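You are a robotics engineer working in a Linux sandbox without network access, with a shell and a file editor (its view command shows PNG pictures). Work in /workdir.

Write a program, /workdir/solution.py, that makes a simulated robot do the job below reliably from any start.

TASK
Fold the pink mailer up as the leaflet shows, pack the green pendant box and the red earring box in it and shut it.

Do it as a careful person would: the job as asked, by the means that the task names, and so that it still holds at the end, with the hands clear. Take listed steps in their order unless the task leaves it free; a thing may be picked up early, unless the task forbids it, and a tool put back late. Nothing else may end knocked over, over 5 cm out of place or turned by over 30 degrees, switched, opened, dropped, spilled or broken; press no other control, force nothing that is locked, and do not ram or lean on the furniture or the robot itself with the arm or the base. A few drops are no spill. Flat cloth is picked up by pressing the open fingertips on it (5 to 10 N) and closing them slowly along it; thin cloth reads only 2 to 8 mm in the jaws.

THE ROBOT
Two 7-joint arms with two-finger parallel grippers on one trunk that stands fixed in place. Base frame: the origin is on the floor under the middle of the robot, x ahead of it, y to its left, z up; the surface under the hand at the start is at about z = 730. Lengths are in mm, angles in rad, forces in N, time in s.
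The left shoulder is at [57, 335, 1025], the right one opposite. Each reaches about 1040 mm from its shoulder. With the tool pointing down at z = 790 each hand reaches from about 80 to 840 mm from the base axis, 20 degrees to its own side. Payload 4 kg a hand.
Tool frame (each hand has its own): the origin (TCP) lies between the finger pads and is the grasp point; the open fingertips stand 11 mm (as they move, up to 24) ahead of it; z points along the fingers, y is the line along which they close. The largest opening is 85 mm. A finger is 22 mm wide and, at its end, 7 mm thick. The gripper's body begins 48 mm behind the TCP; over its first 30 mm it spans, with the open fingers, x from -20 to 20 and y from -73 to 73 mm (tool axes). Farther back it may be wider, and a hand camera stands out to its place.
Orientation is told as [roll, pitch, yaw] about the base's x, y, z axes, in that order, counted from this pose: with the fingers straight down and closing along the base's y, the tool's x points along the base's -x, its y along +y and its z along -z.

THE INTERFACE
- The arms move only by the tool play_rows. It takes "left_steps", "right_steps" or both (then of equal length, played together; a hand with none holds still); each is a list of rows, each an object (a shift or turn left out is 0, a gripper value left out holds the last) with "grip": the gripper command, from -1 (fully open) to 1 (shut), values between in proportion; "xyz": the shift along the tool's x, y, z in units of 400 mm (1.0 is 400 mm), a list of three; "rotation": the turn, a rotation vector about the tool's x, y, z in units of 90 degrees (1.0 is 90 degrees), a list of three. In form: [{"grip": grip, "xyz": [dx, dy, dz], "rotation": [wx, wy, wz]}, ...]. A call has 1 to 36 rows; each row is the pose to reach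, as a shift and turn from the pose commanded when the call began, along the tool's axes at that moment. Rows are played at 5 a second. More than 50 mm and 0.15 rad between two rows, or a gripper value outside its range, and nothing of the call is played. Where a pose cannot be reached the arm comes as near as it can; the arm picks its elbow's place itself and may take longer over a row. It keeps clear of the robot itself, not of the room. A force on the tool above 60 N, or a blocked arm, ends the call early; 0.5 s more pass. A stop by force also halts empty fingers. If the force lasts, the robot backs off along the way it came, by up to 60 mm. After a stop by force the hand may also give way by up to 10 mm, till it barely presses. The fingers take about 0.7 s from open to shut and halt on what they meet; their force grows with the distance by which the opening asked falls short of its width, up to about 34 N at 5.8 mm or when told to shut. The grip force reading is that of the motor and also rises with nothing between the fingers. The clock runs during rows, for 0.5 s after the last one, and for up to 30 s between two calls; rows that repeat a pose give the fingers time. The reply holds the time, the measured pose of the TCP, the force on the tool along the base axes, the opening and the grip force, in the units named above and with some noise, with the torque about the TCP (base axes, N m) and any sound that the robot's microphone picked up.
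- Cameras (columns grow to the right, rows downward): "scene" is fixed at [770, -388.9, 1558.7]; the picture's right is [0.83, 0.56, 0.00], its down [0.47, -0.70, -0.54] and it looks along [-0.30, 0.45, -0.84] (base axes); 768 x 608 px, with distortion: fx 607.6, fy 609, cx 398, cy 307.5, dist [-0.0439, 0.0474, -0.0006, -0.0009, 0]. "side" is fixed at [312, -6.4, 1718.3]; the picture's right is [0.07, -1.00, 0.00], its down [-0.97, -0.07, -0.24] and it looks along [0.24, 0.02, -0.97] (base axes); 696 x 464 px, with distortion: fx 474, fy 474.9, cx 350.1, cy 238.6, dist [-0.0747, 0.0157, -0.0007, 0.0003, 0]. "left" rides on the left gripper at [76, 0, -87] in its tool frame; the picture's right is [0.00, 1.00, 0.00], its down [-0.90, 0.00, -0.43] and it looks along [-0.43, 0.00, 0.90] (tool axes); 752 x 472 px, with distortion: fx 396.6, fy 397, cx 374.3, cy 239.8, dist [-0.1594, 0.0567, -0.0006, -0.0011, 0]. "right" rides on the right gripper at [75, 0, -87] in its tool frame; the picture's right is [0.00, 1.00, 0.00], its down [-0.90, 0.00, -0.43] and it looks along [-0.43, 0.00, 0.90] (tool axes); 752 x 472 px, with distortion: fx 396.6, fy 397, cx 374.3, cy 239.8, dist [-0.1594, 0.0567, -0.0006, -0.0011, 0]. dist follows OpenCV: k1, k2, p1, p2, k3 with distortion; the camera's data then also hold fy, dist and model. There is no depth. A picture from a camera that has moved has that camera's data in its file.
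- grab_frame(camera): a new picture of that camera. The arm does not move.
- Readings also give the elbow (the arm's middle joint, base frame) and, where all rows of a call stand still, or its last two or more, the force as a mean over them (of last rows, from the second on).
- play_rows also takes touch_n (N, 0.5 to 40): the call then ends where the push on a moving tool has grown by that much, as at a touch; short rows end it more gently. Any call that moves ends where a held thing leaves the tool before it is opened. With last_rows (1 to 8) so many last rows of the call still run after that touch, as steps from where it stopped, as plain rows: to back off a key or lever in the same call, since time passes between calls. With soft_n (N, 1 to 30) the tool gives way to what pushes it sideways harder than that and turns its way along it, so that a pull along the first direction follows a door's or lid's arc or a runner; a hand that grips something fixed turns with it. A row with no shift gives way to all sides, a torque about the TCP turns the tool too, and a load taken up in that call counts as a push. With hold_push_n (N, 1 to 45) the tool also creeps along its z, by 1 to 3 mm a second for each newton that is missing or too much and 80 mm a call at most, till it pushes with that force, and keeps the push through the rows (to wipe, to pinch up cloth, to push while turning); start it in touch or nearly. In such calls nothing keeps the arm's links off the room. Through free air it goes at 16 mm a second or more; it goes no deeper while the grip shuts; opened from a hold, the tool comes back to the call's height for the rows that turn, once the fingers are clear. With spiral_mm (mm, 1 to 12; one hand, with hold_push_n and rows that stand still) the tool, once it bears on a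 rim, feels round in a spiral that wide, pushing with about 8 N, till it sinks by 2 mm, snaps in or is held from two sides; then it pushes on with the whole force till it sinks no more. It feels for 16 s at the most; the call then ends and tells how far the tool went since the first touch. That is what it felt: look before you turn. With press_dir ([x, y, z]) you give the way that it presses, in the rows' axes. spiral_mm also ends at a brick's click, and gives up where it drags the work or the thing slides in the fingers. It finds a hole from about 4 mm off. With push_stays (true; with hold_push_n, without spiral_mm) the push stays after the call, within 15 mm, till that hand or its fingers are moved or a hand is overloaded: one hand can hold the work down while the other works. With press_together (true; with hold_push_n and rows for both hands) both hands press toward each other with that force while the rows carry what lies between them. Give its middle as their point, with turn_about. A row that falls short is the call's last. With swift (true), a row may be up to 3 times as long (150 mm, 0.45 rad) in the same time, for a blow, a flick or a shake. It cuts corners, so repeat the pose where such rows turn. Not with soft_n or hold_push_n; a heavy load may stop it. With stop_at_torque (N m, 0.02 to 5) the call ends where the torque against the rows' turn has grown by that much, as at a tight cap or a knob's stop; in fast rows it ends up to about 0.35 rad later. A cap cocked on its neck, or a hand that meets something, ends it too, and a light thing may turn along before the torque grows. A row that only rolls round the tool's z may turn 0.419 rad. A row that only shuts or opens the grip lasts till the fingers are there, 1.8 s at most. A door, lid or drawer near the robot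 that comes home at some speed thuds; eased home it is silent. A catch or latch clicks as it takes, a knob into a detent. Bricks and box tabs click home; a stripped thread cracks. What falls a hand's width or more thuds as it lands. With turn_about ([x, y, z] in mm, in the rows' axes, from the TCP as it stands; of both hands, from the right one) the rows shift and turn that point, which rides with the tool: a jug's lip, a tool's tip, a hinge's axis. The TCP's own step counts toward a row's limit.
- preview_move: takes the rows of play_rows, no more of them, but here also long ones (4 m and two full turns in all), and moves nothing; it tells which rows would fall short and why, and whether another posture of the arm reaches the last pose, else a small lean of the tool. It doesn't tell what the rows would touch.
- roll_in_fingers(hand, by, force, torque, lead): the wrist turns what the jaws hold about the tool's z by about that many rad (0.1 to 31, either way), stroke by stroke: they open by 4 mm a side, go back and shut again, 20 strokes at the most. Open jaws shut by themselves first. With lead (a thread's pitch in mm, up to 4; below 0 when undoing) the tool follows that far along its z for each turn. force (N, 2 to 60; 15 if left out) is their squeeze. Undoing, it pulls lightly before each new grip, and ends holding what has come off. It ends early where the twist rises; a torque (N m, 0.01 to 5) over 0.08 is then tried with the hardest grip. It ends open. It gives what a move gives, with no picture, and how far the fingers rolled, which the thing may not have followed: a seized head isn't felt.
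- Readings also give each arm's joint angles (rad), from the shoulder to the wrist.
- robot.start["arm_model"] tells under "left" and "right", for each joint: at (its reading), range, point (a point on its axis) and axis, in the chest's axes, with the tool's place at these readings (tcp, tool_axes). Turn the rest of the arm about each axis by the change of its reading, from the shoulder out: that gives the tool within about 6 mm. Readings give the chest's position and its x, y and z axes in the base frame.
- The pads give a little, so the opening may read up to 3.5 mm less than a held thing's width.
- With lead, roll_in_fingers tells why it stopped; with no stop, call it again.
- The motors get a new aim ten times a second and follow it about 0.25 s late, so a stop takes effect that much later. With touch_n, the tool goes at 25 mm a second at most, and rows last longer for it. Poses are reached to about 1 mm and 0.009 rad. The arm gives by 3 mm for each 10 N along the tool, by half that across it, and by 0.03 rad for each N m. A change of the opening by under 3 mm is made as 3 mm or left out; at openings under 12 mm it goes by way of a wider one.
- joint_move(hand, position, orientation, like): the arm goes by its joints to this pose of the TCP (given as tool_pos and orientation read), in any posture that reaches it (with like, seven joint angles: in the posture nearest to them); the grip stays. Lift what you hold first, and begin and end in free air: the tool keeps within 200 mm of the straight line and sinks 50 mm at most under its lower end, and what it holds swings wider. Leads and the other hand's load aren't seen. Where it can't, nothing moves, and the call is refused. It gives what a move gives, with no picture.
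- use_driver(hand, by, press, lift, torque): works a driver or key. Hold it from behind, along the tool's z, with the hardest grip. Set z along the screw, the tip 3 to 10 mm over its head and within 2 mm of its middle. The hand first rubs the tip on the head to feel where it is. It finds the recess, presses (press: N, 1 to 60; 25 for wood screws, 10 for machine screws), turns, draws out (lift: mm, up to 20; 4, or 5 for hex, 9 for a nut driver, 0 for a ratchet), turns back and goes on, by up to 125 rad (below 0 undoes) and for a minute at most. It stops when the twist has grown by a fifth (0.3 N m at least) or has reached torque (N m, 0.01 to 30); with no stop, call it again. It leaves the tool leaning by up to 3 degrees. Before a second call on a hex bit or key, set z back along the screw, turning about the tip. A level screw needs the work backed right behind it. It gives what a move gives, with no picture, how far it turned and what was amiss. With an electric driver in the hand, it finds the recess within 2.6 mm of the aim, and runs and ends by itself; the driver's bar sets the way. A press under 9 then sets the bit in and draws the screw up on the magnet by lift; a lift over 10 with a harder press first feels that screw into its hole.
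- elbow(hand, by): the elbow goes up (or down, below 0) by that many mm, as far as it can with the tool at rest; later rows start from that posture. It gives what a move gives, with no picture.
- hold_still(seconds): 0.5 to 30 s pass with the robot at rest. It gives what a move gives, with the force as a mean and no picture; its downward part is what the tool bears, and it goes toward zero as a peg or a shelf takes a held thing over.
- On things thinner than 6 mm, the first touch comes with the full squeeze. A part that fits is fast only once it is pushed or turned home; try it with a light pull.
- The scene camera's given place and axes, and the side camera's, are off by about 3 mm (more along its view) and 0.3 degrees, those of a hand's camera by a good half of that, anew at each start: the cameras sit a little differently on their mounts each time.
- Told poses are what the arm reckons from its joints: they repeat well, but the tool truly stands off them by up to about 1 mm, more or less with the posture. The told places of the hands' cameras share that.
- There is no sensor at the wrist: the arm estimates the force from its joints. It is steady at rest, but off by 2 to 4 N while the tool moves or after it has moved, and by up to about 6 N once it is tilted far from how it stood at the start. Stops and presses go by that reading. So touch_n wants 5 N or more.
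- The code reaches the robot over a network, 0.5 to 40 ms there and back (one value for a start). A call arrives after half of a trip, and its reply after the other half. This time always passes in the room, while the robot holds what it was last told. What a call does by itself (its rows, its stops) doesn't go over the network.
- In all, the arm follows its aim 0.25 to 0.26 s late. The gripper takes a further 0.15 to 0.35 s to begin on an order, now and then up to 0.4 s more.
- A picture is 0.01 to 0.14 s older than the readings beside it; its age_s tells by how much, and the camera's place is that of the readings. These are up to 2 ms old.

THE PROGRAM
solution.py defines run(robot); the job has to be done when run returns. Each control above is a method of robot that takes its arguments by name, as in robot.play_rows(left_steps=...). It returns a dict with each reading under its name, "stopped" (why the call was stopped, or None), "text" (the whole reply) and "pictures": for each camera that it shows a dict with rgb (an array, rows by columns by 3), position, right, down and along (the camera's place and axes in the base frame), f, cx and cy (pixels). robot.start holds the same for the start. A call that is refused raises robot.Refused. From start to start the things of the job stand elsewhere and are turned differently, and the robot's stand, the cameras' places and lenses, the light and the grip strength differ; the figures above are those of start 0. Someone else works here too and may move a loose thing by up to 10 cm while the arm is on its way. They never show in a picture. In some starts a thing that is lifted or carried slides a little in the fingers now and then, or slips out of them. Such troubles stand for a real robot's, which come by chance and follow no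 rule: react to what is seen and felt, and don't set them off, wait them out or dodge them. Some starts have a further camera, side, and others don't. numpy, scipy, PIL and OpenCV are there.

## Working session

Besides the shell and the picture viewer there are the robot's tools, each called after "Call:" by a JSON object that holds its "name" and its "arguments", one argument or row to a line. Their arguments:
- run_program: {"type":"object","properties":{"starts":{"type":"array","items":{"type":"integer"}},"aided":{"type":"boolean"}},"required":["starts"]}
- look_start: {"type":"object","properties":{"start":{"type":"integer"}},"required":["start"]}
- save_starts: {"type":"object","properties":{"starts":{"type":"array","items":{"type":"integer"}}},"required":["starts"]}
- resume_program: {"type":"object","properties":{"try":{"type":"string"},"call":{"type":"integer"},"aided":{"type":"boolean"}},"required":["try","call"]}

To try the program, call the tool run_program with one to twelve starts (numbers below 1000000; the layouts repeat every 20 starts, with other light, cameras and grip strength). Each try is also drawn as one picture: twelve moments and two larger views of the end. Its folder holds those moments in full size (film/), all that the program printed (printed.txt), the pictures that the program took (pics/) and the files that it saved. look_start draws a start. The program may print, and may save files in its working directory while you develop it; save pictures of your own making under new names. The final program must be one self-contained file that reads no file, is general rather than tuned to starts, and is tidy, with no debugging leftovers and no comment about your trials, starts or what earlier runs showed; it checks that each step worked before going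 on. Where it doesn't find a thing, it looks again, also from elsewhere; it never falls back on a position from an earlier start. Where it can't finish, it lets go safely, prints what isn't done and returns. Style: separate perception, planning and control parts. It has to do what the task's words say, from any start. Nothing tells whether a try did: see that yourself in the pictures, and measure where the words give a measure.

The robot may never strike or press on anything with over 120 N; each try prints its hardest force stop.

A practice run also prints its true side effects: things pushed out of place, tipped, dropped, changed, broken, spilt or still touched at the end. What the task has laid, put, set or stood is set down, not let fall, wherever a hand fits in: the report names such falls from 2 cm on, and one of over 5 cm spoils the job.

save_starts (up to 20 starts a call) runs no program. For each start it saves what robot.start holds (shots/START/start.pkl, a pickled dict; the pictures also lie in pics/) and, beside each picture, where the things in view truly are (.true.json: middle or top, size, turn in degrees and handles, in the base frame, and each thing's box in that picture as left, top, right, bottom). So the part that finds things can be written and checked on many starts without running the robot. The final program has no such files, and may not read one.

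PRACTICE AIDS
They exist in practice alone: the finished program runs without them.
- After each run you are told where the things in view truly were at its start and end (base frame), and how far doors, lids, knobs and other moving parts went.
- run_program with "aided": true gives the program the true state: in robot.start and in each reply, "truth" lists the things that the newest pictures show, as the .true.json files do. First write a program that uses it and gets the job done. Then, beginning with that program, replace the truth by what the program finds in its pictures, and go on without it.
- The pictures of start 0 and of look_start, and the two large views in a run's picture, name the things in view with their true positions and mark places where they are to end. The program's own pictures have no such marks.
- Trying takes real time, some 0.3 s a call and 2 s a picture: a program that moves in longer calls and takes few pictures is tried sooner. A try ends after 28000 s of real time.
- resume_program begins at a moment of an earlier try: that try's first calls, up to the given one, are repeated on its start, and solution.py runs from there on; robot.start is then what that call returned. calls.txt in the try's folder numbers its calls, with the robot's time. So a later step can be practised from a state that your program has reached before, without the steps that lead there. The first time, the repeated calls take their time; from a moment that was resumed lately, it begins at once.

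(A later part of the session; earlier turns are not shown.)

Call:
{"name": "run_program", "arguments": {
  "starts": [21,23,24,25,26,29,30,31,33,39],
  "aided": true
}}

```text
start 21: the program ran to its end; ended at 682 s after 334 calls; force stops 0; side effects: none; picture: runs/050_start21/film.png
truly, at the start (base frame, mm): pink mailer middle [406.0, 69.0, 731.0], turned -117.0 degrees; green pendant box middle [649.0, -181.0, 740.0], turned -78.0 degrees; pink mailer inside top [410.0, 67.0, 733.0], turned -117.0 degrees; red earring box middle [519.0, -159.0, 741.0], turned -90.0 degrees; folded teal t-shirt middle [465.0, -302.0, 760.0], turned -89.0 degrees; folded teal t-shirt middle [473.0, -298.0, 740.0], turned -91.0 degrees; pink mailer left back ear middle [530.0, 122.0, 731.0], turned to 0.0 degrees (shut 90.0, open 0.0); pink mailer left outer wall middle [460.0, 172.0, 731.0], turned to -0.0 degrees (shut 90.0, open 0.0); pink mailer left wall top middle [476.0, 204.0, 731.0], turned to 0.0 degrees (shut 90.0, open 0.0); pink mailer left inner wall middle [492.0, 235.0, 731.0], turned to 0.0 degrees (shut 90.0, open 0.0); pink mailer left lid wing middle [603.0, 76.0, 731.0], turned to 0.0 degrees (shut 90.0, open 0.0); pink mailer back wall middle [483.0, 29.0, 731.0], turned to -0.0 degrees (shut 90.0, open 0.0); pink mailer left front ear middle [378.0, 200.0, 731.0], turned to -0.0 degrees (shut 90.0, open 0.0); pink mailer right lid wing middle [515.0, -95.0, 731.0], turned to 0.0 degrees (shut 90.0, open 0.0); pink mailer lid middle [559.0, -9.0, 731.0], turned to -0.0 degrees (shut 90.0, open 0.0); pink mailer right back ear middle [434.0, -62.0, 731.0], turned to 0.0 degrees (shut 90.0, open 0.0)
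truly, at the end (base frame, mm): pink mailer middle [414.0, 59.0, 731.0], turned -90.0 degrees; green pendant box middle [418.0, 94.0, 743.0], turned -91.0 degrees; pink mailer inside top [418.0, 59.0, 733.0], turned -90.0 degrees; red earring box middle [417.0, 27.0, 744.0], turned 1.0 degrees; pink mailer right lid wing middle [447.0, -11.0, 850.0], turned to 93.7 degrees (shut 90.0, open 0.0); pink mailer tuck flap middle [446.0, 59.0, 911.0], turned to 71.8 degrees (shut 90.0, open 0.0); pink mailer right wall top middle [414.0, -21.0, 796.0], turned to 93.0 degrees (shut 90.0, open 0.0); pink mailer lid middle [471.0, 59.0, 849.0], turned to -1.3 degrees (shut 90.0, open 0.0); pink mailer right outer wall middle [414.0, -24.0, 764.0], turned to 89.6 degrees (shut 90.0, open 0.0); pink mailer right front ear middle [384.0, -21.0, 763.0], turned to 89.5 degrees (shut 90.0, open 0.0); pink mailer right inner wall middle [414.0, -17.0, 764.0], turned to 86.4 degrees (shut 90.0, open 0.0); pink mailer right back ear middle [444.0, -21.0, 763.0], turned to 89.5 degrees (shut 90.0, open 0.0); pink mailer left lid wing middle [447.0, 131.0, 850.0], turned to 90.3 degrees (shut 90.0, open 0.0); pink mailer front wall middle [360.0, 60.0, 764.0], turned to 90.1 degrees (shut 90.0, open 0.0); pink mailer back wall middle [469.0, 59.0, 764.0], turned to 89.2 degrees (shut 90.0, open 0.0); folded teal t-shirt middle [465.0, -302.0, 760.0], turned -89.0 degrees
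truly, parts that move: pink mailer left back ear turns from 90 (shut) to 0 (open) degrees: 0 at the start, -25.2 to 144.6 on the way, 89.5 at the end; pink mailer left outer wall turns from 90 (shut) to 0 (open) degrees: -0 at the start, -0.2 to 90.4 on the way, 89.6 at the end; pink mailer left wall top turns from 90 (shut) to 0 (open) degrees: 0 at the start, -5.8 to 108.1 on the way, 93.7 at the end; pink mailer left inner wall turns from 90 (shut) to 0 (open) degrees: 0 at the start, -6.9 to 110.3 on the way, 85.6 at the end; pink mailer left lid wing turns from 90 (shut) to 0 (open) degrees: 0 at the start, 0 to 154.7 on the way, 90.3 at the end; pink mailer back wall turns from 90 (shut) to 0 (open) degrees: -0 at the start, -0 to 147.1 on the way, 89.2 at the end; pink mailer left front ear turns from 90 (shut) to 0 (open) degrees: -0 at the start, -39.2 to 157.1 on the way, 89.5 at the end; pink mailer right lid wing turns from 90 (shut) to 0 (open) degrees: 0 at the start, -0.2 to 160.8 on the way, 93.7 at the end
While shutting the lid: a pose is out of reach.
Stopped: a pose is out of reach. #332 t682
back=89 flap=72 front=90 LBE=90 LFE=90 LI=86 LO=90 LS=94 LW=90 lid=-1 RBE=90 RFE=90 RI=86 RO=90 RS=93 RW=94 -59,414,0

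start 23: the program ran to its end; ended at 733 s after 377 calls; force stops 0; side effects: none; picture: runs/050_start23/film.png
truly, at the start (base frame, mm): pink mailer middle [339.0, 101.0, 731.0], turned -75.0 degrees; green pendant box middle [572.0, -133.0, 740.0], turned -82.0 degrees; pink mailer inside top [342.0, 102.0, 733.0], turned -75.0 degrees; red earring box middle [485.0, -147.0, 741.0], turned -80.0 degrees; folded teal t-shirt middle [415.0, -302.0, 760.0], turned -89.0 degrees; folded teal t-shirt middle [423.0, -298.0, 740.0], turned -91.0 degrees; pink mailer left lid wing middle [479.0, 239.0, 731.0], turned to 0.0 degrees (shut 90.0, open 0.0); pink mailer right inner wall middle [387.0, -79.0, 731.0], turned to 0.0 degrees (shut 90.0, open 0.0); pink mailer left back ear middle [394.0, 224.0, 731.0], turned to 0.0 degrees (shut 90.0, open 0.0); pink mailer lid middle [504.0, 146.0, 731.0], turned to -0.0 degrees (shut 90.0, open 0.0); pink mailer tuck flap middle [582.0, 167.0, 731.0], turned to -0.0 degrees (shut 90.0, open 0.0); pink mailer right wall top middle [378.0, -45.0, 731.0], turned to 0.0 degrees (shut 90.0, open 0.0); pink mailer back wall middle [422.0, 124.0, 731.0], turned to -0.0 degrees (shut 90.0, open 0.0); pink mailer left outer wall middle [308.0, 213.0, 731.0], turned to -0.0 degrees (shut 90.0, open 0.0); pink mailer right back ear middle [448.0, 23.0, 731.0], turned to 0.0 degrees (shut 90.0, open 0.0); pink mailer left wall top middle [299.0, 248.0, 731.0], turned to 0.0 degrees (shut 90.0, open 0.0)
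truly, at the end (base frame, mm): pink mailer middle [405.0, 61.0, 731.0], turned -93.0 degrees; green pendant box middle [408.0, 94.0, 743.0], turned -94.0 degrees; pink mailer inside top [409.0, 60.0, 733.0], turned -93.0 degrees; red earring box middle [404.0, 23.0, 744.0], turned -3.0 degrees; pink mailer right wall top middle [401.0, -19.0, 796.0], turned to 92.9 degrees (shut 90.0, open 0.0); pink mailer right outer wall middle [401.0, -23.0, 764.0], turned to 89.6 degrees (shut 90.0, open 0.0); pink mailer left wall top middle [409.0, 141.0, 796.0], turned to 91.0 degrees (shut 90.0, open 0.0); pink mailer right lid wing middle [403.0, -11.0, 770.0], turned to 91.3 degrees (shut 90.0, open 0.0); pink mailer right inner wall middle [401.0, -16.0, 764.0], turned to 86.5 degrees (shut 90.0, open 0.0); pink mailer right back ear middle [431.0, -21.0, 762.0], turned to 89.5 degrees (shut 90.0, open 0.0); pink mailer right front ear middle [371.0, -18.0, 763.0], turned to 89.5 degrees (shut 90.0, open 0.0); pink mailer left front ear middle [379.0, 142.0, 763.0], turned to 89.5 degrees (shut 90.0, open 0.0); pink mailer left outer wall middle [410.0, 144.0, 764.0], turned to 89.6 degrees (shut 90.0, open 0.0); pink mailer left inner wall middle [409.0, 137.0, 764.0], turned to 88.4 degrees (shut 90.0, open 0.0); pink mailer left lid wing middle [410.0, 131.0, 770.0], turned to 93.2 degrees (shut 90.0, open 0.0); folded teal t-shirt middle [415.0, -302.0, 760.0], turned -89.0 degrees
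truly, parts that move: pink mailer left lid wing turns from 90 (shut) to 0 (open) degrees: 0 at the start, 0 to 160.1 on the way, 93.2 at the end; pink mailer right inner wall turns from 90 (shut) to 0 (open) degrees: 0 at the start, 0 to 109.2 on the way, 86.5 at the end; pink mailer left back ear turns from 90 (shut) to 0 (open) degrees: 0 at the start, -26.9 to 144.4 on the way, 89.5 at the end; pink mailer lid turns from 90 (shut) to 0 (open) degrees: -0 at the start, -5.1 to 91.4 on the way, 91.4 at the end; pink mailer tuck flap turns from 90 (shut) to 0 (open) degrees: -0 at the start, -0 to 125.4 on the way, 88.2 at the end; pink mailer right wall top turns from 90 (shut) to 0 (open) degrees: 0 at the start, -5.6 to 98.8 on the way, 92.9 at the end; pink mailer back wall turns from 90 (shut) to 0 (open) degrees: -0 at the start, -0 to 147.7 on the way, 91.2 at the end; pink mailer left outer wall turns from 90 (shut) to 0 (open) degrees: -0 at the start, -0.3 to 90.3 on the way, 89.6 at the end
Done #375 t732
back=91 flap=88 front=89 LBE=90 LFE=90 LI=88 LO=90 LS=91 LW=93 lid=91 RBE=90 RFE=90 RI=86 RO=90 RS=93 RW=91 -61,405,-3

start 24: the program ran to its end; ended at 732 s after 371 calls; force stops 0; side effects: none; picture: runs/050_start24/film.png
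truly, at the start (base frame, mm): pink mailer middle [384.0, 232.0, 731.0], turned -106.0 degrees; green pendant box middle [606.0, 4.0, 740.0], turned -99.0 degrees; pink mailer inside top [387.0, 231.0, 733.0], turned -106.0 degrees; red earring box middle [485.0, -1.0, 741.0], turned -95.0 degrees; blue t-shirt middle [588.0, 652.0, 757.0], its own corners (two of the hem, then the upper outer ends) [[636.0, 707.0, 769.0], [638.0, 556.0, 736.0], [492.0, 637.0, 735.0], [619.0, 726.0, 761.0]], the middle of its top edge [633.0, 718.0, 736.0], 25% lying open; shirt tray middle [490.0, 644.0, 750.0], turned -90.0 degrees; purple t-shirt middle [396.0, 635.0, 754.0], its own corners (two of the hem, then the upper outer ends) [[352.0, 657.0, 735.0], [384.0, 653.0, 736.0], [334.0, 666.0, 737.0], [427.0, 581.0, 735.0]], the middle of its top edge [404.0, 704.0, 736.0], 28% lying open; folded teal t-shirt middle [465.0, -152.0, 760.0], turned -89.0 degrees; pink mailer left inner wall middle [434.0, 412.0, 731.0], turned to 0.0 degrees (shut 90.0, open 0.0); folded teal t-shirt middle [473.0, -148.0, 740.0], turned -91.0 degrees; pink mailer left wall top middle [425.0, 378.0, 731.0], turned to 0.0 degrees (shut 90.0, open 0.0); pink mailer left outer wall middle [415.0, 343.0, 731.0], turned to -0.0 degrees (shut 90.0, open 0.0); pink mailer left back ear middle [494.0, 309.0, 731.0], turned to 0.0 degrees (shut 90.0, open 0.0); pink mailer right inner wall middle [333.0, 52.0, 731.0], turned to 0.0 degrees (shut 90.0, open 0.0); pink mailer right lid wing middle [523.0, 93.0, 731.0], turned to 0.0 degrees (shut 90.0, open 0.0); pink mailer right back ear middle [437.0, 109.0, 731.0], turned to 0.0 degrees (shut 90.0, open 0.0)
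truly, at the end (base frame, mm): pink mailer middle [413.0, 214.0, 731.0], turned -91.0 degrees; green pendant box middle [413.0, 247.0, 743.0], turned -91.0 degrees; pink mailer inside top [417.0, 214.0, 733.0], turned -91.0 degrees; red earring box middle [413.0, 176.0, 744.0], turned -1.0 degrees; pink mailer right wall top middle [412.0, 133.0, 796.0], turned to 93.0 degrees (shut 90.0, open 0.0); pink mailer left wall top middle [414.0, 294.0, 796.0], turned to 93.0 degrees (shut 90.0, open 0.0); pink mailer right outer wall middle [412.0, 130.0, 764.0], turned to 89.6 degrees (shut 90.0, open 0.0); pink mailer right lid wing middle [413.0, 142.0, 770.0], turned to 91.3 degrees (shut 90.0, open 0.0); pink mailer right inner wall middle [412.0, 137.0, 764.0], turned to 86.4 degrees (shut 90.0, open 0.0); pink mailer right front ear middle [381.0, 134.0, 763.0], turned to 89.5 degrees (shut 90.0, open 0.0); pink mailer right back ear middle [441.0, 133.0, 762.0], turned to 89.5 degrees (shut 90.0, open 0.0); pink mailer left front ear middle [384.0, 294.0, 763.0], turned to 89.5 degrees (shut 90.0, open 0.0); pink mailer left outer wall middle [414.0, 297.0, 764.0], turned to 89.6 degrees (shut 90.0, open 0.0); pink mailer left inner wall middle [414.0, 290.0, 764.0], turned to 86.4 degrees (shut 90.0, open 0.0); pink mailer left lid wing middle [415.0, 284.0, 770.0], turned to 93.0 degrees (shut 90.0, open 0.0); pink mailer left back ear middle [444.0, 293.0, 762.0], turned to 89.5 degrees (shut 90.0, open 0.0)
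truly, parts that move: pink mailer left inner wall turns from 90 (shut) to 0 (open) degrees: 0 at the start, 0 to 110.5 on the way, 86.4 at the end; pink mailer left wall top turns from 90 (shut) to 0 (open) degrees: 0 at the start, -5.2 to 97 on the way, 93 at the end; pink mailer left outer wall turns from 90 (shut) to 0 (open) degrees: -0 at the start, -0 to 90.4 on the way, 89.6 at the end; pink mailer left back ear turns from 90 (shut) to 0 (open) degrees: 0 at the start, -27.8 to 142.5 on the way, 89.5 at the end; pink mailer right inner wall turns from 90 (shut) to 0 (open) degrees: 0 at the start, 0 to 106.7 on the way, 86.4 at the end; pink mailer right lid wing turns from 90 (shut) to 0 (open) degrees: 0 at the start, -0.3 to 156.7 on the way, 91.3 at the end; pink mailer right back ear turns from 90 (shut) to 0 (open) degrees: 0 at the start, -27.8 to 149.6 on the way, 89.5 at the end; pink mailer right outer wall turns from 90 (shut) to 0 (open) degrees: -0 at the start, -0.2 to 90.4 on the way, 89.6 at the end
While packing the green pendant box: the fingers missed the green pendant box.
Done #369 t731
back=91 flap=88 front=89 LBE=90 LFE=90 LI=86 LO=90 LS=93 LW=93 lid=91 RBE=90 RFE=90 RI=86 RO=90 RS=93 RW=91 -214,413,-1

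start 25: the program ran to its end; ended at 406 s after 214 calls; force stops 0; side effects: none; picture: runs/050_start25/film.png
truly, at the start (base frame, mm): pink mailer middle [342.0, 219.0, 731.0], turned -117.0 degrees; green pendant box middle [581.0, -44.0, 740.0], turned -64.0 degrees; pink mailer inside top [346.0, 217.0, 733.0], turned -117.0 degrees; red earring box middle [498.0, -37.0, 741.0], turned -88.0 degrees; pink mailer left inner wall middle [427.0, 386.0, 731.0], turned to 0.0 degrees (shut 90.0, open 0.0); pink mailer left wall top middle [411.0, 354.0, 731.0], turned to 0.0 degrees (shut 90.0, open 0.0); blue t-shirt middle [538.0, 602.0, 757.0], its own corners (two of the hem, then the upper outer ends) [[586.0, 657.0, 769.0], [588.0, 506.0, 736.0], [442.0, 587.0, 735.0], [569.0, 676.0, 761.0]], the middle of its top edge [583.0, 668.0, 736.0], 25% lying open; pink mailer left back ear middle [465.0, 273.0, 731.0], turned to 0.0 degrees (shut 90.0, open 0.0); folded teal t-shirt middle [415.0, -202.0, 760.0], turned -89.0 degrees; pink mailer left outer wall middle [394.0, 322.0, 731.0], turned to -0.0 degrees (shut 90.0, open 0.0); pink mailer right lid wing middle [451.0, 56.0, 731.0], turned to 0.0 degrees (shut 90.0, open 0.0); folded teal t-shirt middle [423.0, -198.0, 740.0], turned -91.0 degrees; shirt tray middle [440.0, 594.0, 750.0], turned -90.0 degrees; pink mailer left lid wing middle [538.0, 227.0, 731.0], turned to 0.0 degrees (shut 90.0, open 0.0); pink mailer right back ear middle [371.0, 88.0, 731.0], turned to 0.0 degrees (shut 90.0, open 0.0); pink mailer left front ear middle [313.0, 350.0, 731.0], turned to -0.0 degrees (shut 90.0, open 0.0)
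truly, at the end (base frame, mm): pink mailer middle [425.0, 172.0, 731.0], turned -89.0 degrees; green pendant box middle [581.0, -44.0, 740.0], turned -64.0 degrees; pink mailer inside top [429.0, 172.0, 733.0], turned -89.0 degrees; red earring box middle [601.0, -136.0, 741.0], turned -90.0 degrees; pink mailer tuck flap middle [525.0, 173.0, 925.0], turned to 0.2 degrees (shut 90.0, open 0.0); pink mailer right lid wing middle [507.0, 77.0, 846.0], turned to 0.1 degrees (shut 90.0, open 0.0); pink mailer lid middle [506.0, 173.0, 846.0], turned to 0.7 degrees (shut 90.0, open 0.0); pink mailer left lid wing middle [505.0, 269.0, 846.0], turned to 0.3 degrees (shut 90.0, open 0.0); pink mailer right front ear middle [390.0, 92.0, 766.0], turned to 90.9 degrees (shut 90.0, open 0.0); pink mailer left front ear middle [356.0, 273.0, 761.0], turned to -20.8 degrees (shut 90.0, open 0.0); pink mailer right back ear middle [464.0, 92.0, 767.0], turned to 89.0 degrees (shut 90.0, open 0.0); pink mailer front wall middle [366.0, 171.0, 763.0], turned to 80.9 degrees (shut 90.0, open 0.0); pink mailer right outer wall middle [426.0, 56.0, 732.0], turned to 0.3 degrees (shut 90.0, open 0.0); pink mailer right wall top middle [426.0, 20.0, 732.0], turned to 0.2 degrees (shut 90.0, open 0.0); pink mailer right inner wall middle [427.0, -15.0, 732.0], turned to -0.0 degrees (shut 90.0, open 0.0); pink mailer back wall middle [487.0, 172.0, 763.0], turned to 76.1 degrees (shut 90.0, open 0.0)
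truly, parts that move: pink mailer left inner wall turns from 90 (shut) to 0 (open) degrees: 0 at the start, -0.1 to 0 on the way, -0.1 at the end; pink mailer left wall top turns from 90 (shut) to 0 (open) degrees: 0 at the start, -0.1 to 0 on the way, 0 at the end; pink mailer left back ear turns from 90 (shut) to 0 (open) degrees: 0 at the start, -25 to 0.4 on the way, -9.6 at the end; pink mailer left outer wall turns from 90 (shut) to 0 (open) degrees: -0 at the start, -0 to 0.8 on the way, 0.1 at the end; pink mailer right lid wing turns from 90 (shut) to 0 (open) degrees: 0 at the start, 0 to 0.1 on the way, 0.1 at the end; pink mailer left lid wing turns from 90 (shut) to 0 (open) degrees: 0 at the start, 0 to 0.4 on the way, 0.3 at the end; pink mailer right back ear turns from 90 (shut) to 0 (open) degrees: 0 at the start, -25 to 153.2 on the way, 89 at the end; pink mailer left front ear turns from 90 (shut) to 0 (open) degrees: -0 at the start, -47.1 to -0 on the way, -20.8 at the end
While folding the left ears in: a pose is out of reach.
While folding the left ears in: a pose is out of reach.
While folding the left ears in: a pose is out of reach.
While folding the left ears in: a pose is out of reach.
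While folding the left ears in: a pose is out of reach.
While folding the left ears in: a pose is out of reach.
While folding the left ears in: a pose is out of reach.
While folding the left ears in: a pose is out of reach.
While folding the left ears in: a pose is out of reach.
Stopped: folding the left ears in did not work. #212 t405
back=76 flap=0 front=81 LBE=-10 LFE=-21 LI=-0 LO=0 LS=0 LW=0 lid=1 RBE=89 RFE=91 RI=-0 RO=0 RS=0 RW=0 -172,425,1

start 26: the program ran to its end; ended at 733 s after 381 calls; force stops 0; side effects: none; picture: runs/050_start26/film.png
truly, at the start (base frame, mm): pink mailer middle [354.0, -13.0, 731.0], turned -100.0 degrees; green pendant box middle [598.0, -216.0, 740.0], turned -80.0 degrees; pink mailer inside top [358.0, -14.0, 733.0], turned -100.0 degrees; red earring box middle [469.0, -209.0, 741.0], turned -90.0 degrees; folded teal t-shirt middle [415.0, -351.0, 760.0], turned -89.0 degrees; pink mailer left lid wing middle [540.0, 51.0, 731.0], turned to 0.0 degrees (shut 90.0, open 0.0); pink mailer left back ear middle [456.0, 74.0, 731.0], turned to 0.0 degrees (shut 90.0, open 0.0); folded teal t-shirt middle [423.0, -348.0, 740.0], turned -91.0 degrees; pink mailer left inner wall middle [387.0, 171.0, 731.0], turned to 0.0 degrees (shut 90.0, open 0.0); pink mailer left wall top middle [381.0, 136.0, 731.0], turned to 0.0 degrees (shut 90.0, open 0.0); pink mailer left outer wall middle [374.0, 101.0, 731.0], turned to -0.0 degrees (shut 90.0, open 0.0); pink mailer lid middle [523.0, -43.0, 731.0], turned to -0.0 degrees (shut 90.0, open 0.0); pink mailer back wall middle [439.0, -28.0, 731.0], turned to -0.0 degrees (shut 90.0, open 0.0); mailer leaflet middle [767.0, -15.0, 863.0], turned -88.0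 degrees; pink mailer tuck flap middle [602.0, -58.0, 731.0], turned to -0.0 degrees (shut 90.0, open 0.0); pink mailer left front ear middle [288.0, 104.0, 731.0], turned to -0.0 degrees (shut 90.0, open 0.0)
truly, at the end (base frame, mm): pink mailer middle [403.0, 29.0, 731.0], turned -91.0 degrees; green pendant box middle [406.0, 65.0, 743.0], turned -90.0 degrees; pink mailer inside top [407.0, 29.0, 733.0], turned -91.0 degrees; red earring box middle [406.0, -6.0, 744.0], turned 0.0 degrees; pink mailer right wall top middle [402.0, -51.0, 796.0], turned to 92.9 degrees (shut 90.0, open 0.0); pink mailer right outer wall middle [402.0, -54.0, 764.0], turned to 89.6 degrees (shut 90.0, open 0.0); pink mailer left wall top middle [405.0, 110.0, 797.0], turned to 85.2 degrees (shut 90.0, open 0.0); pink mailer right inner wall middle [402.0, -47.0, 764.0], turned to 86.5 degrees (shut 90.0, open 0.0); pink mailer right lid wing middle [404.0, -41.0, 770.0], turned to 93.3 degrees (shut 90.0, open 0.0); pink mailer right front ear middle [372.0, -50.0, 763.0], turned to 89.5 degrees (shut 90.0, open 0.0); pink mailer right back ear middle [432.0, -51.0, 762.0], turned to 89.5 degrees (shut 90.0, open 0.0); pink mailer left front ear middle [374.0, 110.0, 763.0], turned to 89.5 degrees (shut 90.0, open 0.0); pink mailer left outer wall middle [405.0, 113.0, 764.0], turned to 89.6 degrees (shut 90.0, open 0.0); pink mailer left inner wall middle [405.0, 106.0, 765.0], turned to 94.2 degrees (shut 90.0, open 0.0); pink mailer left lid wing middle [406.0, 100.0, 770.0], turned to 92.6 degrees (shut 90.0, open 0.0); pink mailer left back ear middle [434.0, 109.0, 762.0], turned to 89.5 degrees (shut 90.0, open 0.0)
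truly, parts that move: pink mailer left lid wing turns from 90 (shut) to 0 (open) degrees: 0 at the start, 0 to 159 on the way, 92.6 at the end; pink mailer left back ear turns from 90 (shut) to 0 (open) degrees: 0 at the start, -25.2 to 145.6 on the way, 89.5 at the end; pink mailer left inner wall turns from 90 (shut) to 0 (open) degrees: 0 at the start, 0 to 110.5 on the way, 94.2 at the end; pink mailer left wall top turns from 90 (shut) to 0 (open) degrees: 0 at the start, -4.4 to 85.9 on the way, 85.2 at the end; pink mailer left outer wall turns from 90 (shut) to 0 (open) degrees: -0 at the start, -0.4 to 90.4 on the way, 89.6 at the end; pink mailer lid turns from 90 (shut) to 0 (open) degrees: -0 at the start, -5.1 to 91.4 on the way, 91.3 at the end; pink mailer back wall turns from 90 (shut) to 0 (open) degrees: -0 at the start, -0 to 147.2 on the way, 91.2 at the end; pink mailer tuck flap turns from 90 (shut) to 0 (open) degrees: -0 at the start, -0 to 129.7 on the way, 88.3 at the end
While raising the left side: a pose is out of reach.
While withdrawing the left hand: a pose is out of reach.
Done #379 t733
back=91 flap=88 front=89 LBE=90 LFE=90 LI=94 LO=90 LS=85 LW=93 lid=91 RBE=90 RFE=90 RI=86 RO=90 RS=93 RW=93 -29,403,-1

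start 29: the program ran to its end; ended at 359 s after 189 calls; force stops 0; side effects: none; picture: runs/050_start29/film.png
truly, at the start (base frame, mm): pink mailer middle [467.0, 170.0, 731.0], turned -85.0 degrees; green pendant box middle [726.0, -92.0, 740.0], turned -112.0 degrees; pink mailer inside top [471.0, 170.0, 733.0], turned -85.0 degrees; red earring box middle [585.0, -79.0, 741.0], turned -104.0 degrees; folded teal t-shirt middle [565.0, -252.0, 760.0], turned -89.0 degrees; folded teal t-shirt middle [573.0, -248.0, 740.0], turned -91.0 degrees; pink mailer right inner wall middle [484.0, -17.0, 731.0], turned to 0.0 degrees (shut 90.0, open 0.0); pink mailer left wall top middle [453.0, 321.0, 731.0], turned to 0.0 degrees (shut 90.0, open 0.0); pink mailer left outer wall middle [456.0, 285.0, 731.0], turned to -0.0 degrees (shut 90.0, open 0.0); pink mailer left inner wall middle [450.0, 356.0, 731.0], turned to 0.0 degrees (shut 90.0, open 0.0); pink mailer left front ear middle [373.0, 265.0, 731.0], turned to -0.0 degrees (shut 90.0, open 0.0); pink mailer right wall top middle [481.0, 19.0, 731.0], turned to 0.0 degrees (shut 90.0, open 0.0); pink mailer left back ear middle [542.0, 281.0, 731.0], turned to 0.0 degrees (shut 90.0, open 0.0); pink mailer right outer wall middle [478.0, 54.0, 731.0], turned to -0.0 degrees (shut 90.0, open 0.0); pink mailer front wall middle [381.0, 162.0, 731.0], turned to 0.0 degrees (shut 90.0, open 0.0); pink mailer back wall middle [553.0, 178.0, 731.0], turned to -0.0 degrees (shut 90.0, open 0.0)
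truly, at the end (base frame, mm): pink mailer middle [442.0, 112.0, 731.0], turned -90.0 degrees; green pendant box middle [726.0, -92.0, 740.0], turned -112.0 degrees; pink mailer inside top [446.0, 112.0, 733.0], turned -90.0 degrees; red earring box middle [585.0, -79.0, 741.0], turned -104.0 degrees; pink mailer tuck flap middle [536.0, 112.0, 926.0], turned to 0.2 degrees (shut 90.0, open 0.0); pink mailer right lid wing middle [521.0, 16.0, 847.0], turned to 0.3 degrees (shut 90.0, open 0.0); pink mailer lid middle [520.0, 112.0, 847.0], turned to 0.3 degrees (shut 90.0, open 0.0); pink mailer left lid wing middle [519.0, 208.0, 846.0], turned to 0.1 degrees (shut 90.0, open 0.0); pink mailer right front ear middle [405.0, 32.0, 767.0], turned to 91.8 degrees (shut 90.0, open 0.0); pink mailer left front ear middle [375.0, 214.0, 760.0], turned to -14.6 degrees (shut 90.0, open 0.0); pink mailer right back ear middle [480.0, 31.0, 767.0], turned to 86.6 degrees (shut 90.0, open 0.0); pink mailer front wall middle [381.0, 111.0, 763.0], turned to 77.1 degrees (shut 90.0, open 0.0); pink mailer right outer wall middle [443.0, -4.0, 732.0], turned to 0.1 degrees (shut 90.0, open 0.0); pink mailer right wall top middle [443.0, -40.0, 732.0], turned to -0.7 degrees (shut 90.0, open 0.0); pink mailer right inner wall middle [443.0, -75.0, 732.0], turned to 1.3 degrees (shut 90.0, open 0.0); pink mailer back wall middle [503.0, 112.0, 763.0], turned to 78.1 degrees (shut 90.0, open 0.0)
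truly, parts that move: pink mailer right inner wall turns from 90 (shut) to 0 (open) degrees: 0 at the start, 0 to 1.4 on the way, 1.3 at the end; pink mailer left wall top turns from 90 (shut) to 0 (open) degrees: 0 at the start, 0 to 0 on the way, 0 at the end; pink mailer left outer wall turns from 90 (shut) to 0 (open) degrees: -0 at the start, -0.1 to 0.3 on the way, 0.1 at the end; pink mailer left inner wall turns from 90 (shut) to 0 (open) degrees: 0 at the start, 0 to 0 on the way, -0 at the end; pink mailer left front ear turns from 90 (shut) to 0 (open) degrees: -0 at the start, -34.1 to -0 on the way, -14.6 at the end; pink mailer right wall top turns from 90 (shut) to 0 (open) degrees: 0 at the start, -1.1 to 0 on the way, -0.7 at the end; pink mailer left back ear turns from 90 (shut) to 0 (open) degrees: 0 at the start, -27.4 to 0.1 on the way, -10.8 at the end; pink mailer right outer wall turns from 90 (shut) to 0 (open) degrees: -0 at the start, -0.1 to 0.7 on the way, 0.1 at the end
While folding the left ears in: a pose is out of reach.
While folding the left ears in: a pose is out of reach.
While folding the left ears in: a pose is out of reach.
While folding the left ears in: a pose is out of reach.
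While folding the left ears in: a pose is out of reach.
While folding the left ears in: a pose is out of reach.
While folding the left ears in: a pose is out of reach.
While folding the left ears in: a pose is out of reach.
While folding the left ears in: a pose is out of reach.
Stopped: folding the left ears in did not work. #187 t359
back=78 flap=0 front=77 LBE=-11 LFE=-15 LI=-0 LO=0 LS=0 LW=0 lid=0 RBE=87 RFE=92 RI=1 RO=0 RS=-1 RW=0 -112,442,0

start 30: the program ran to its end; ended at 695 s after 348 calls; force stops 0; side effects: none; picture: runs/050_start30/film.png
truly, at the start (base frame, mm): pink mailer middle [558.0, 20.0, 731.0], turned -47.0 degrees; green pendant box middle [735.0, -231.0, 740.0], turned -74.0 degrees; pink mailer inside top [561.0, 23.0, 733.0], turned -47.0 degrees; red earring box middle [597.0, -199.0, 741.0], turned -96.0 degrees; pink mailer left back ear middle [549.0, 154.0, 731.0], turned to 0.0 degrees (shut 90.0, open 0.0); pink mailer left outer wall middle [478.0, 105.0, 731.0], turned to -0.0 degrees (shut 90.0, open 0.0); pink mailer left wall top middle [454.0, 131.0, 731.0], turned to 0.0 degrees (shut 90.0, open 0.0); folded teal t-shirt middle [565.0, -352.0, 760.0], turned -89.0 degrees; pink mailer back wall middle [621.0, 80.0, 731.0], turned to -0.0 degrees (shut 90.0, open 0.0); pink mailer left inner wall middle [430.0, 157.0, 731.0], turned to 0.0 degrees (shut 90.0, open 0.0); pink mailer left lid wing middle [617.0, 208.0, 731.0], turned to 0.0 degrees (shut 90.0, open 0.0); folded teal t-shirt middle [573.0, -348.0, 740.0], turned -91.0 degrees; pink mailer left front ear middle [425.0, 38.0, 731.0], turned to -0.0 degrees (shut 90.0, open 0.0); pink mailer lid middle [683.0, 138.0, 731.0],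 turned to -0.0 degrees (shut 90.0, open 0.0); pink mailer front wall middle [495.0, -39.0, 731.0], turned to 0.0 degrees (shut 90.0, open 0.0); pink mailer right back ear middle [691.0, 3.0, 731.0], turned to 0.0 degrees (shut 90.0, open 0.0)
truly, at the end (base frame, mm): pink mailer middle [421.0, 33.0, 731.0], turned -91.0 degrees; green pendant box middle [423.0, 69.0, 743.0], turned -91.0 degrees; pink mailer inside top [425.0, 33.0, 733.0], turned -91.0 degrees; red earring box middle [422.0, -1.0, 744.0], turned -1.0 degrees; pink mailer right wall top middle [420.0, -47.0, 796.0], turned to 92.0 degrees (shut 90.0, open 0.0); pink mailer left wall top middle [422.0, 113.0, 796.0], turned to 92.3 degrees (shut 90.0, open 0.0); pink mailer right outer wall middle [419.0, -50.0, 764.0], turned to 89.6 degrees (shut 90.0, open 0.0); pink mailer right inner wall middle [420.0, -43.0, 764.0], turned to 87.4 degrees (shut 90.0, open 0.0); pink mailer right lid wing middle [421.0, -38.0, 770.0], turned to 92.0 degrees (shut 90.0, open 0.0); pink mailer right front ear middle [389.0, -47.0, 763.0], turned to 89.5 degrees (shut 90.0, open 0.0); pink mailer left front ear middle [391.0, 114.0, 763.0], turned to 89.5 degrees (shut 90.0, open 0.0); pink mailer right back ear middle [449.0, -47.0, 762.0], turned to 89.5 degrees (shut 90.0, open 0.0); pink mailer left outer wall middle [422.0, 117.0, 764.0], turned to 89.6 degrees (shut 90.0, open 0.0); pink mailer left inner wall middle [422.0, 110.0, 764.0], turned to 87.0 degrees (shut 90.0, open 0.0); pink mailer left lid wing middle [423.0, 104.0, 770.0], turned to 92.8 degrees (shut 90.0, open 0.0); pink mailer left back ear middle [451.0, 113.0, 762.0], turned to 89.5 degrees (shut 90.0, open 0.0)
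truly, parts that move: pink mailer left back ear turns from 90 (shut) to 0 (open) degrees: 0 at the start, -25.6 to 145.1 on the way, 89.5 at the end; pink mailer left outer wall turns from 90 (shut) to 0 (open) degrees: -0 at the start, -0.4 to 90.4 on the way, 89.6 at the end; pink mailer left wall top turns from 90 (shut) to 0 (open) degrees: 0 at the start, -5.6 to 94 on the way, 92.3 at the end; pink mailer back wall turns from 90 (shut) to 0 (open) degrees: -0 at the start, -0 to 147.3 on the way, 91.2 at the end; pink mailer left inner wall turns from 90 (shut) to 0 (open) degrees: 0 at the start, 0 to 110.5 on the way, 87 at the end; pink mailer left lid wing turns from 90 (shut) to 0 (open) degrees: 0 at the start, 0 to 159.2 on the way, 92.8 at the end; pink mailer left front ear turns from 90 (shut) to 0 (open) degrees: -0 at the start, -38.2 to 157.3 on the way, 89.5 at the end; pink mailer lid turns from 90 (shut) to 0 (open) degrees: -0 at the start, -5.2 to 91.4 on the way, 91.4 at the end
While raising the front wall: the fingers missed the red earring box.
While raising the left side: a pose is out of reach.
While withdrawing the left hand: a pose is out of reach.
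Done #346 t694
back=91 flap=88 front=89 LBE=90 LFE=90 LI=87 LO=90 LS=92 LW=93 lid=91 RBE=90 RFE=90 RI=87 RO=90 RS=92 RW=92 -33,421,-1

start 31: the program ran to its end; ended at 739 s after 390 calls; force stops 0; side effects: none; picture: runs/050_start31/film.png
truly, at the start (base frame, mm): pink mailer middle [323.0, 48.0, 731.0], turned -70.0 degrees; green pendant box middle [593.0, -145.0, 740.0], turned -99.0 degrees; pink mailer inside top [327.0, 49.0, 733.0], turned -70.0 degrees; red earring box middle [503.0, -140.0, 741.0], turned -106.0 degrees; pink mailer tuck flap middle [560.0, 135.0, 731.0], turned to -0.0 degrees (shut 90.0, open 0.0); pink mailer lid middle [484.0, 107.0, 731.0], turned to -0.0 degrees (shut 90.0, open 0.0); pink mailer left lid wing middle [451.0, 197.0, 731.0], turned to 0.0 degrees (shut 90.0, open 0.0); pink mailer back wall middle [404.0, 78.0, 731.0], turned to -0.0 degrees (shut 90.0, open 0.0); pink mailer right lid wing middle [517.0, 17.0, 731.0], turned to 0.0 degrees (shut 90.0, open 0.0); pink mailer left back ear middle [367.0, 175.0, 731.0], turned to 0.0 degrees (shut 90.0, open 0.0); folded teal t-shirt middle [415.0, -301.0, 760.0], turned -89.0 degrees; mailer leaflet middle [765.0, 49.0, 863.0], turned -89.0 degrees; pink mailer right back ear middle [439.0, -20.0, 731.0], turned to 0.0 degrees (shut 90.0, open 0.0); folded teal t-shirt middle [423.0, -298.0, 740.0], turned -91.0 degrees; pink mailer left outer wall middle [283.0, 157.0, 731.0], turned to -0.0 degrees (shut 90.0, open 0.0); pink mailer left wall top middle [270.0, 190.0, 731.0], turned to 0.0 degrees (shut 90.0, open 0.0)
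truly, at the end (base frame, mm): pink mailer middle [413.0, 73.0, 731.0], turned -92.0 degrees; green pendant box middle [417.0, 108.0, 743.0], turned -91.0 degrees; pink mailer inside top [417.0, 73.0, 733.0], turned -92.0 degrees; red earring box middle [417.0, 36.0, 744.0], turned -92.0 degrees; pink mailer right wall top middle [410.0, -7.0, 796.0], turned to 92.8 degrees (shut 90.0, open 0.0); pink mailer right outer wall middle [410.0, -11.0, 764.0], turned to 89.6 degrees (shut 90.0, open 0.0); pink mailer left wall top middle [416.0, 153.0, 796.0], turned to 92.7 degrees (shut 90.0, open 0.0); pink mailer right inner wall middle [410.0, -3.0, 764.0], turned to 86.6 degrees (shut 90.0, open 0.0); pink mailer right lid wing middle [412.0, 2.0, 770.0], turned to 92.7 degrees (shut 90.0, open 0.0); pink mailer right back ear middle [440.0, -8.0, 762.0], turned to 89.5 degrees (shut 90.0, open 0.0); pink mailer right front ear middle [380.0, -6.0, 763.0], turned to 89.5 degrees (shut 90.0, open 0.0); pink mailer left front ear middle [385.0, 154.0, 763.0], turned to 89.5 degrees (shut 90.0, open 0.0); pink mailer left outer wall middle [416.0, 156.0, 764.0], turned to 89.6 degrees (shut 90.0, open 0.0); pink mailer left inner wall middle [416.0, 149.0, 764.0], turned to 86.6 degrees (shut 90.0, open 0.0); pink mailer left lid wing middle [417.0, 144.0, 770.0], turned to 92.2 degrees (shut 90.0, open 0.0); folded teal t-shirt middle [415.0, -301.0, 760.0], turned -89.0 degrees
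truly, parts that move: pink mailer tuck flap turns from 90 (shut) to 0 (open) degrees: -0 at the start, -0 to 126.7 on the way, 88.3 at the end; pink mailer lid turns from 90 (shut) to 0 (open) degrees: -0 at the start, -5 to 91.4 on the way, 91.3 at the end; pink mailer left lid wing turns from 90 (shut) to 0 (open) degrees: 0 at the start, 0 to 157.9 on the way, 92.2 at the end; pink mailer back wall turns from 90 (shut) to 0 (open) degrees: -0 at the start, -0 to 148.3 on the way, 91.2 at the end; pink mailer right lid wing turns from 90 (shut) to 0 (open) degrees: 0 at the start, -0.5 to 159 on the way, 92.7 at the end; pink mailer left back ear turns from 90 (shut) to 0 (open) degrees: 0 at the start, -27.8 to 145.1 on the way, 89.5 at the end; pink mailer right back ear turns from 90 (shut) to 0 (open) degrees: 0 at the start, -27.8 to 151.5 on the way, 89.5 at the end; pink mailer left outer wall turns from 90 (shut) to 0 (open) degrees: -0 at the start, -0.1 to 90.4 on the way, 89.6 at the end
While packing the green pendant box: the fingers missed the green pendant box.
While packing the green pendant box: a hand met something.
Done #388 t738
back=91 flap=88 front=89 LBE=90 LFE=90 LI=87 LO=90 LS=93 LW=92 lid=91 RBE=90 RFE=90 RI=87 RO=90 RS=93 RW=93 -73,413,-2

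start 33: the program ran to its end; ended at 665 s after 332 calls; force stops 0; side effects: none; picture: runs/050_start33/film.png
truly, at the start (base frame, mm): pink mailer middle [385.0, 91.0, 731.0], turned -105.0 degrees; green pendant box middle [627.0, -141.0, 740.0], turned -95.0 degrees; pink mailer inside top [389.0, 90.0, 733.0], turned -105.0 degrees; red earring box middle [492.0, -140.0, 741.0], turned -72.0 degrees; folded teal t-shirt middle [465.0, -301.0, 760.0], turned -89.0 degrees; folded teal t-shirt middle [473.0, -298.0, 740.0], turned -91.0 degrees; pink mailer left inner wall middle [432.0, 272.0, 731.0], turned to 0.0 degrees (shut 90.0, open 0.0); pink mailer left wall top middle [423.0, 238.0, 731.0], turned to 0.0 degrees (shut 90.0, open 0.0); pink mailer left back ear middle [493.0, 170.0, 731.0], turned to 0.0 degrees (shut 90.0, open 0.0); pink mailer left outer wall middle [414.0, 204.0, 731.0], turned to -0.0 degrees (shut 90.0, open 0.0); pink mailer left lid wing middle [575.0, 141.0, 731.0], turned to 0.0 degrees (shut 90.0, open 0.0); pink mailer left front ear middle [329.0, 213.0, 731.0], turned to -0.0 degrees (shut 90.0, open 0.0); pink mailer right lid wing middle [526.0, -45.0, 731.0], turned to 0.0 degrees (shut 90.0, open 0.0); pink mailer back wall middle [469.0, 70.0, 731.0], turned to -0.0 degrees (shut 90.0, open 0.0); pink mailer right inner wall middle [337.0, -90.0, 731.0], turned to 0.0 degrees (shut 90.0, open 0.0); pink mailer right back ear middle [441.0, -30.0, 731.0], turned to 0.0 degrees (shut 90.0, open 0.0)
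truly, at the end (base frame, mm): pink mailer middle [405.0, 63.0, 731.0], turned -90.0 degrees; green pendant box middle [406.0, 96.0, 743.0], turned -90.0 degrees; pink mailer inside top [409.0, 63.0, 733.0], turned -90.0 degrees; red earring box middle [405.0, 25.0, 744.0], turned -2.0 degrees; pink mailer right wall top middle [405.0, -17.0, 796.0], turned to 93.1 degrees (shut 90.0, open 0.0); pink mailer left wall top middle [405.0, 143.0, 796.0], turned to 94.0 degrees (shut 90.0, open 0.0); pink mailer right outer wall middle [405.0, -20.0, 764.0], turned to 89.6 degrees (shut 90.0, open 0.0); pink mailer right lid wing middle [406.0, -8.0, 770.0], turned to 91.1 degrees (shut 90.0, open 0.0); pink mailer right inner wall middle [405.0, -13.0, 764.0], turned to 86.3 degrees (shut 90.0, open 0.0); pink mailer right front ear middle [375.0, -17.0, 763.0], turned to 89.5 degrees (shut 90.0, open 0.0); pink mailer right back ear middle [435.0, -17.0, 762.0], turned to 89.5 degrees (shut 90.0, open 0.0); pink mailer left front ear middle [375.0, 143.0, 763.0], turned to 89.5 degrees (shut 90.0, open 0.0); pink mailer left outer wall middle [405.0, 147.0, 764.0], turned to 89.6 degrees (shut 90.0, open 0.0); pink mailer left inner wall middle [405.0, 140.0, 764.0], turned to 85.4 degrees (shut 90.0, open 0.0); pink mailer left lid wing middle [407.0, 134.0, 770.0], turned to 92.5 degrees (shut 90.0, open 0.0); pink mailer left back ear middle [435.0, 143.0, 762.0], turned to 89.5 degrees (shut 90.0, open 0.0)
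truly, parts that move: pink mailer left inner wall turns from 90 (shut) to 0 (open) degrees: 0 at the start, -3.1 to 108.8 on the way, 85.4 at the end; pink mailer left wall top turns from 90 (shut) to 0 (open) degrees: 0 at the start, -5.8 to 102.5 on the way, 94 at the end; pink mailer left back ear turns from 90 (shut) to 0 (open) degrees: 0 at the start, -25.2 to 153.1 on the way, 89.5 at the end; pink mailer left outer wall turns from 90 (shut) to 0 (open) degrees: -0 at the start, -0.3 to 90.4 on the way, 89.6 at the end; pink mailer left lid wing turns from 90 (shut) to 0 (open) degrees: 0 at the start, 0 to 158.7 on the way, 92.5 at the end; pink mailer left front ear turns from 90 (shut) to 0 (open) degrees: -0 at the start, -41.1 to 158.6 on the way, 89.5 at the end; pink mailer right lid wing turns from 90 (shut) to 0 (open) degrees: 0 at the start, -0.4 to 156.4 on the way, 91.1 at the end; pink mailer back wall turns from 90 (shut) to 0 (open) degrees: -0 at the start, -0 to 147.2 on the way, 91.2 at the end
Done #330 t664
back=91 flap=88 front=89 LBE=90 LFE=90 LI=85 LO=90 LS=94 LW=92 lid=91 RBE=90 RFE=90 RI=86 RO=90 RS=93 RW=91 -63,405,0

start 39: the program ran to its end; ended at 733 s after 382 calls; force stops 0; side effects: none; picture: runs/050_start39/film.png
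truly, at the start (base frame, mm): pink mailer middle [361.0, 264.0, 731.0], turned -111.0 degrees; green pendant box middle [603.0, 29.0, 740.0], turned -83.0 degrees; pink mailer inside top [365.0, 262.0, 733.0], turned -111.0 degrees; red earring box middle [494.0, 23.0, 741.0], turned -90.0 degrees; pink mailer left inner wall middle [427.0, 439.0, 731.0], turned to 0.0 degrees (shut 90.0, open 0.0); pink mailer left wall top middle [415.0, 406.0, 731.0], turned to 0.0 degrees (shut 90.0, open 0.0); folded teal t-shirt middle [465.0, -151.0, 760.0], turned -89.0 degrees; pink mailer left outer wall middle [402.0, 372.0, 731.0], turned to -0.0 degrees (shut 90.0, open 0.0); pink mailer right inner wall middle [295.0, 88.0, 731.0], turned to 0.0 degrees (shut 90.0, open 0.0); folded teal t-shirt middle [473.0, -148.0, 740.0], turned -91.0 degrees; pink mailer left back ear middle [477.0, 331.0, 731.0], turned to 0.0 degrees (shut 90.0, open 0.0); pink mailer left front ear middle [318.0, 391.0, 731.0], turned to -0.0 degrees (shut 90.0, open 0.0); pink mailer right wall top middle [308.0, 121.0, 731.0], turned to 0.0 degrees (shut 90.0, open 0.0); pink mailer right back ear middle [404.0, 136.0, 731.0], turned to 0.0 degrees (shut 90.0, open 0.0); purple t-shirt middle [396.0, 635.0, 754.0], its own corners (two of the hem, then the upper outer ends) [[352.0, 657.0, 735.0], [384.0, 653.0, 736.0], [334.0, 666.0, 737.0], [426.0, 582.0, 735.0]], the middle of its top edge [403.0, 704.0, 736.0], 28% lying open; pink mailer right lid wing middle [488.0, 113.0, 731.0], turned to 0.0 degrees (shut 90.0, open 0.0)
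truly, at the end (base frame, mm): pink mailer middle [410.0, 225.0, 731.0], turned -91.0 degrees; green pendant box middle [415.0, 258.0, 743.0], turned 87.0 degrees; pink mailer inside top [414.0, 224.0, 733.0], turned -91.0 degrees; red earring box middle [409.0, 188.0, 744.0], turned -92.0 degrees; pink mailer right wall top middle [408.0, 144.0, 796.0], turned to 93.0 degrees (shut 90.0, open 0.0); pink mailer left wall top middle [412.0, 305.0, 796.0], turned to 92.6 degrees (shut 90.0, open 0.0); pink mailer right outer wall middle [408.0, 141.0, 764.0], turned to 89.6 degrees (shut 90.0, open 0.0); pink mailer right lid wing middle [409.0, 152.0, 770.0], turned to 89.5 degrees (shut 90.0, open 0.0); pink mailer right inner wall middle [408.0, 148.0, 764.0], turned to 86.4 degrees (shut 90.0, open 0.0); pink mailer right back ear middle [437.0, 144.0, 762.0], turned to 89.5 degrees (shut 90.0, open 0.0); pink mailer left front ear middle [381.0, 305.0, 763.0], turned to 89.5 degrees (shut 90.0, open 0.0); pink mailer right front ear middle [377.0, 145.0, 763.0], turned to 89.5 degrees (shut 90.0, open 0.0); pink mailer left outer wall middle [412.0, 308.0, 764.0], turned to 89.6 degrees (shut 90.0, open 0.0); pink mailer left inner wall middle [412.0, 301.0, 764.0], turned to 86.7 degrees (shut 90.0, open 0.0); pink mailer left lid wing middle [413.0, 294.0, 770.0], turned to 94.7 degrees (shut 90.0, open 0.0); pink mailer left back ear middle [441.0, 304.0, 762.0], turned to 89.5 degrees (shut 90.0, open 0.0)
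truly, parts that move: pink mailer left inner wall turns from 90 (shut) to 0 (open) degrees: 0 at the start, 0 to 86.7 on the way, 86.7 at the end; pink mailer left wall top turns from 90 (shut) to 0 (open) degrees: 0 at the start, 0 to 92.7 on the way, 92.6 at the end; pink mailer left outer wall turns from 90 (shut) to 0 (open) degrees: -0 at the start, -0 to 89.6 on the way, 89.6 at the end; pink mailer right inner wall turns from 90 (shut) to 0 (open) degrees: 0 at the start, 0 to 86.4 on the way, 86.4 at the end; pink mailer left back ear turns from 90 (shut) to 0 (open) degrees: 0 at the start, 0 to 89.5 on the way, 89.5 at the end; pink mailer left front ear turns from 90 (shut) to 0 (open) degrees: -0 at the start, -0 to 89.5 on the way, 89.5 at the end; pink mailer right wall top turns from 90 (shut) to 0 (open) degrees: 0 at the start, 0 to 93.1 on the way, 93 at the end; pink mailer right back ear turns from 90 (shut) to 0 (open) degrees: 0 at the start, 0 to 89.5 on the way, 89.5 at the end
While raising the front wall: the fingers missed the green pendant box.
While packing the green pendant box: the mailer is not where it was.
Done #380 t733
back=91 flap=88 front=89 LBE=90 LFE=90 LI=87 LO=90 LS=93 LW=95 lid=91 RBE=90 RFE=90 RI=86 RO=90 RS=93 RW=90 -225,410,-1
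```

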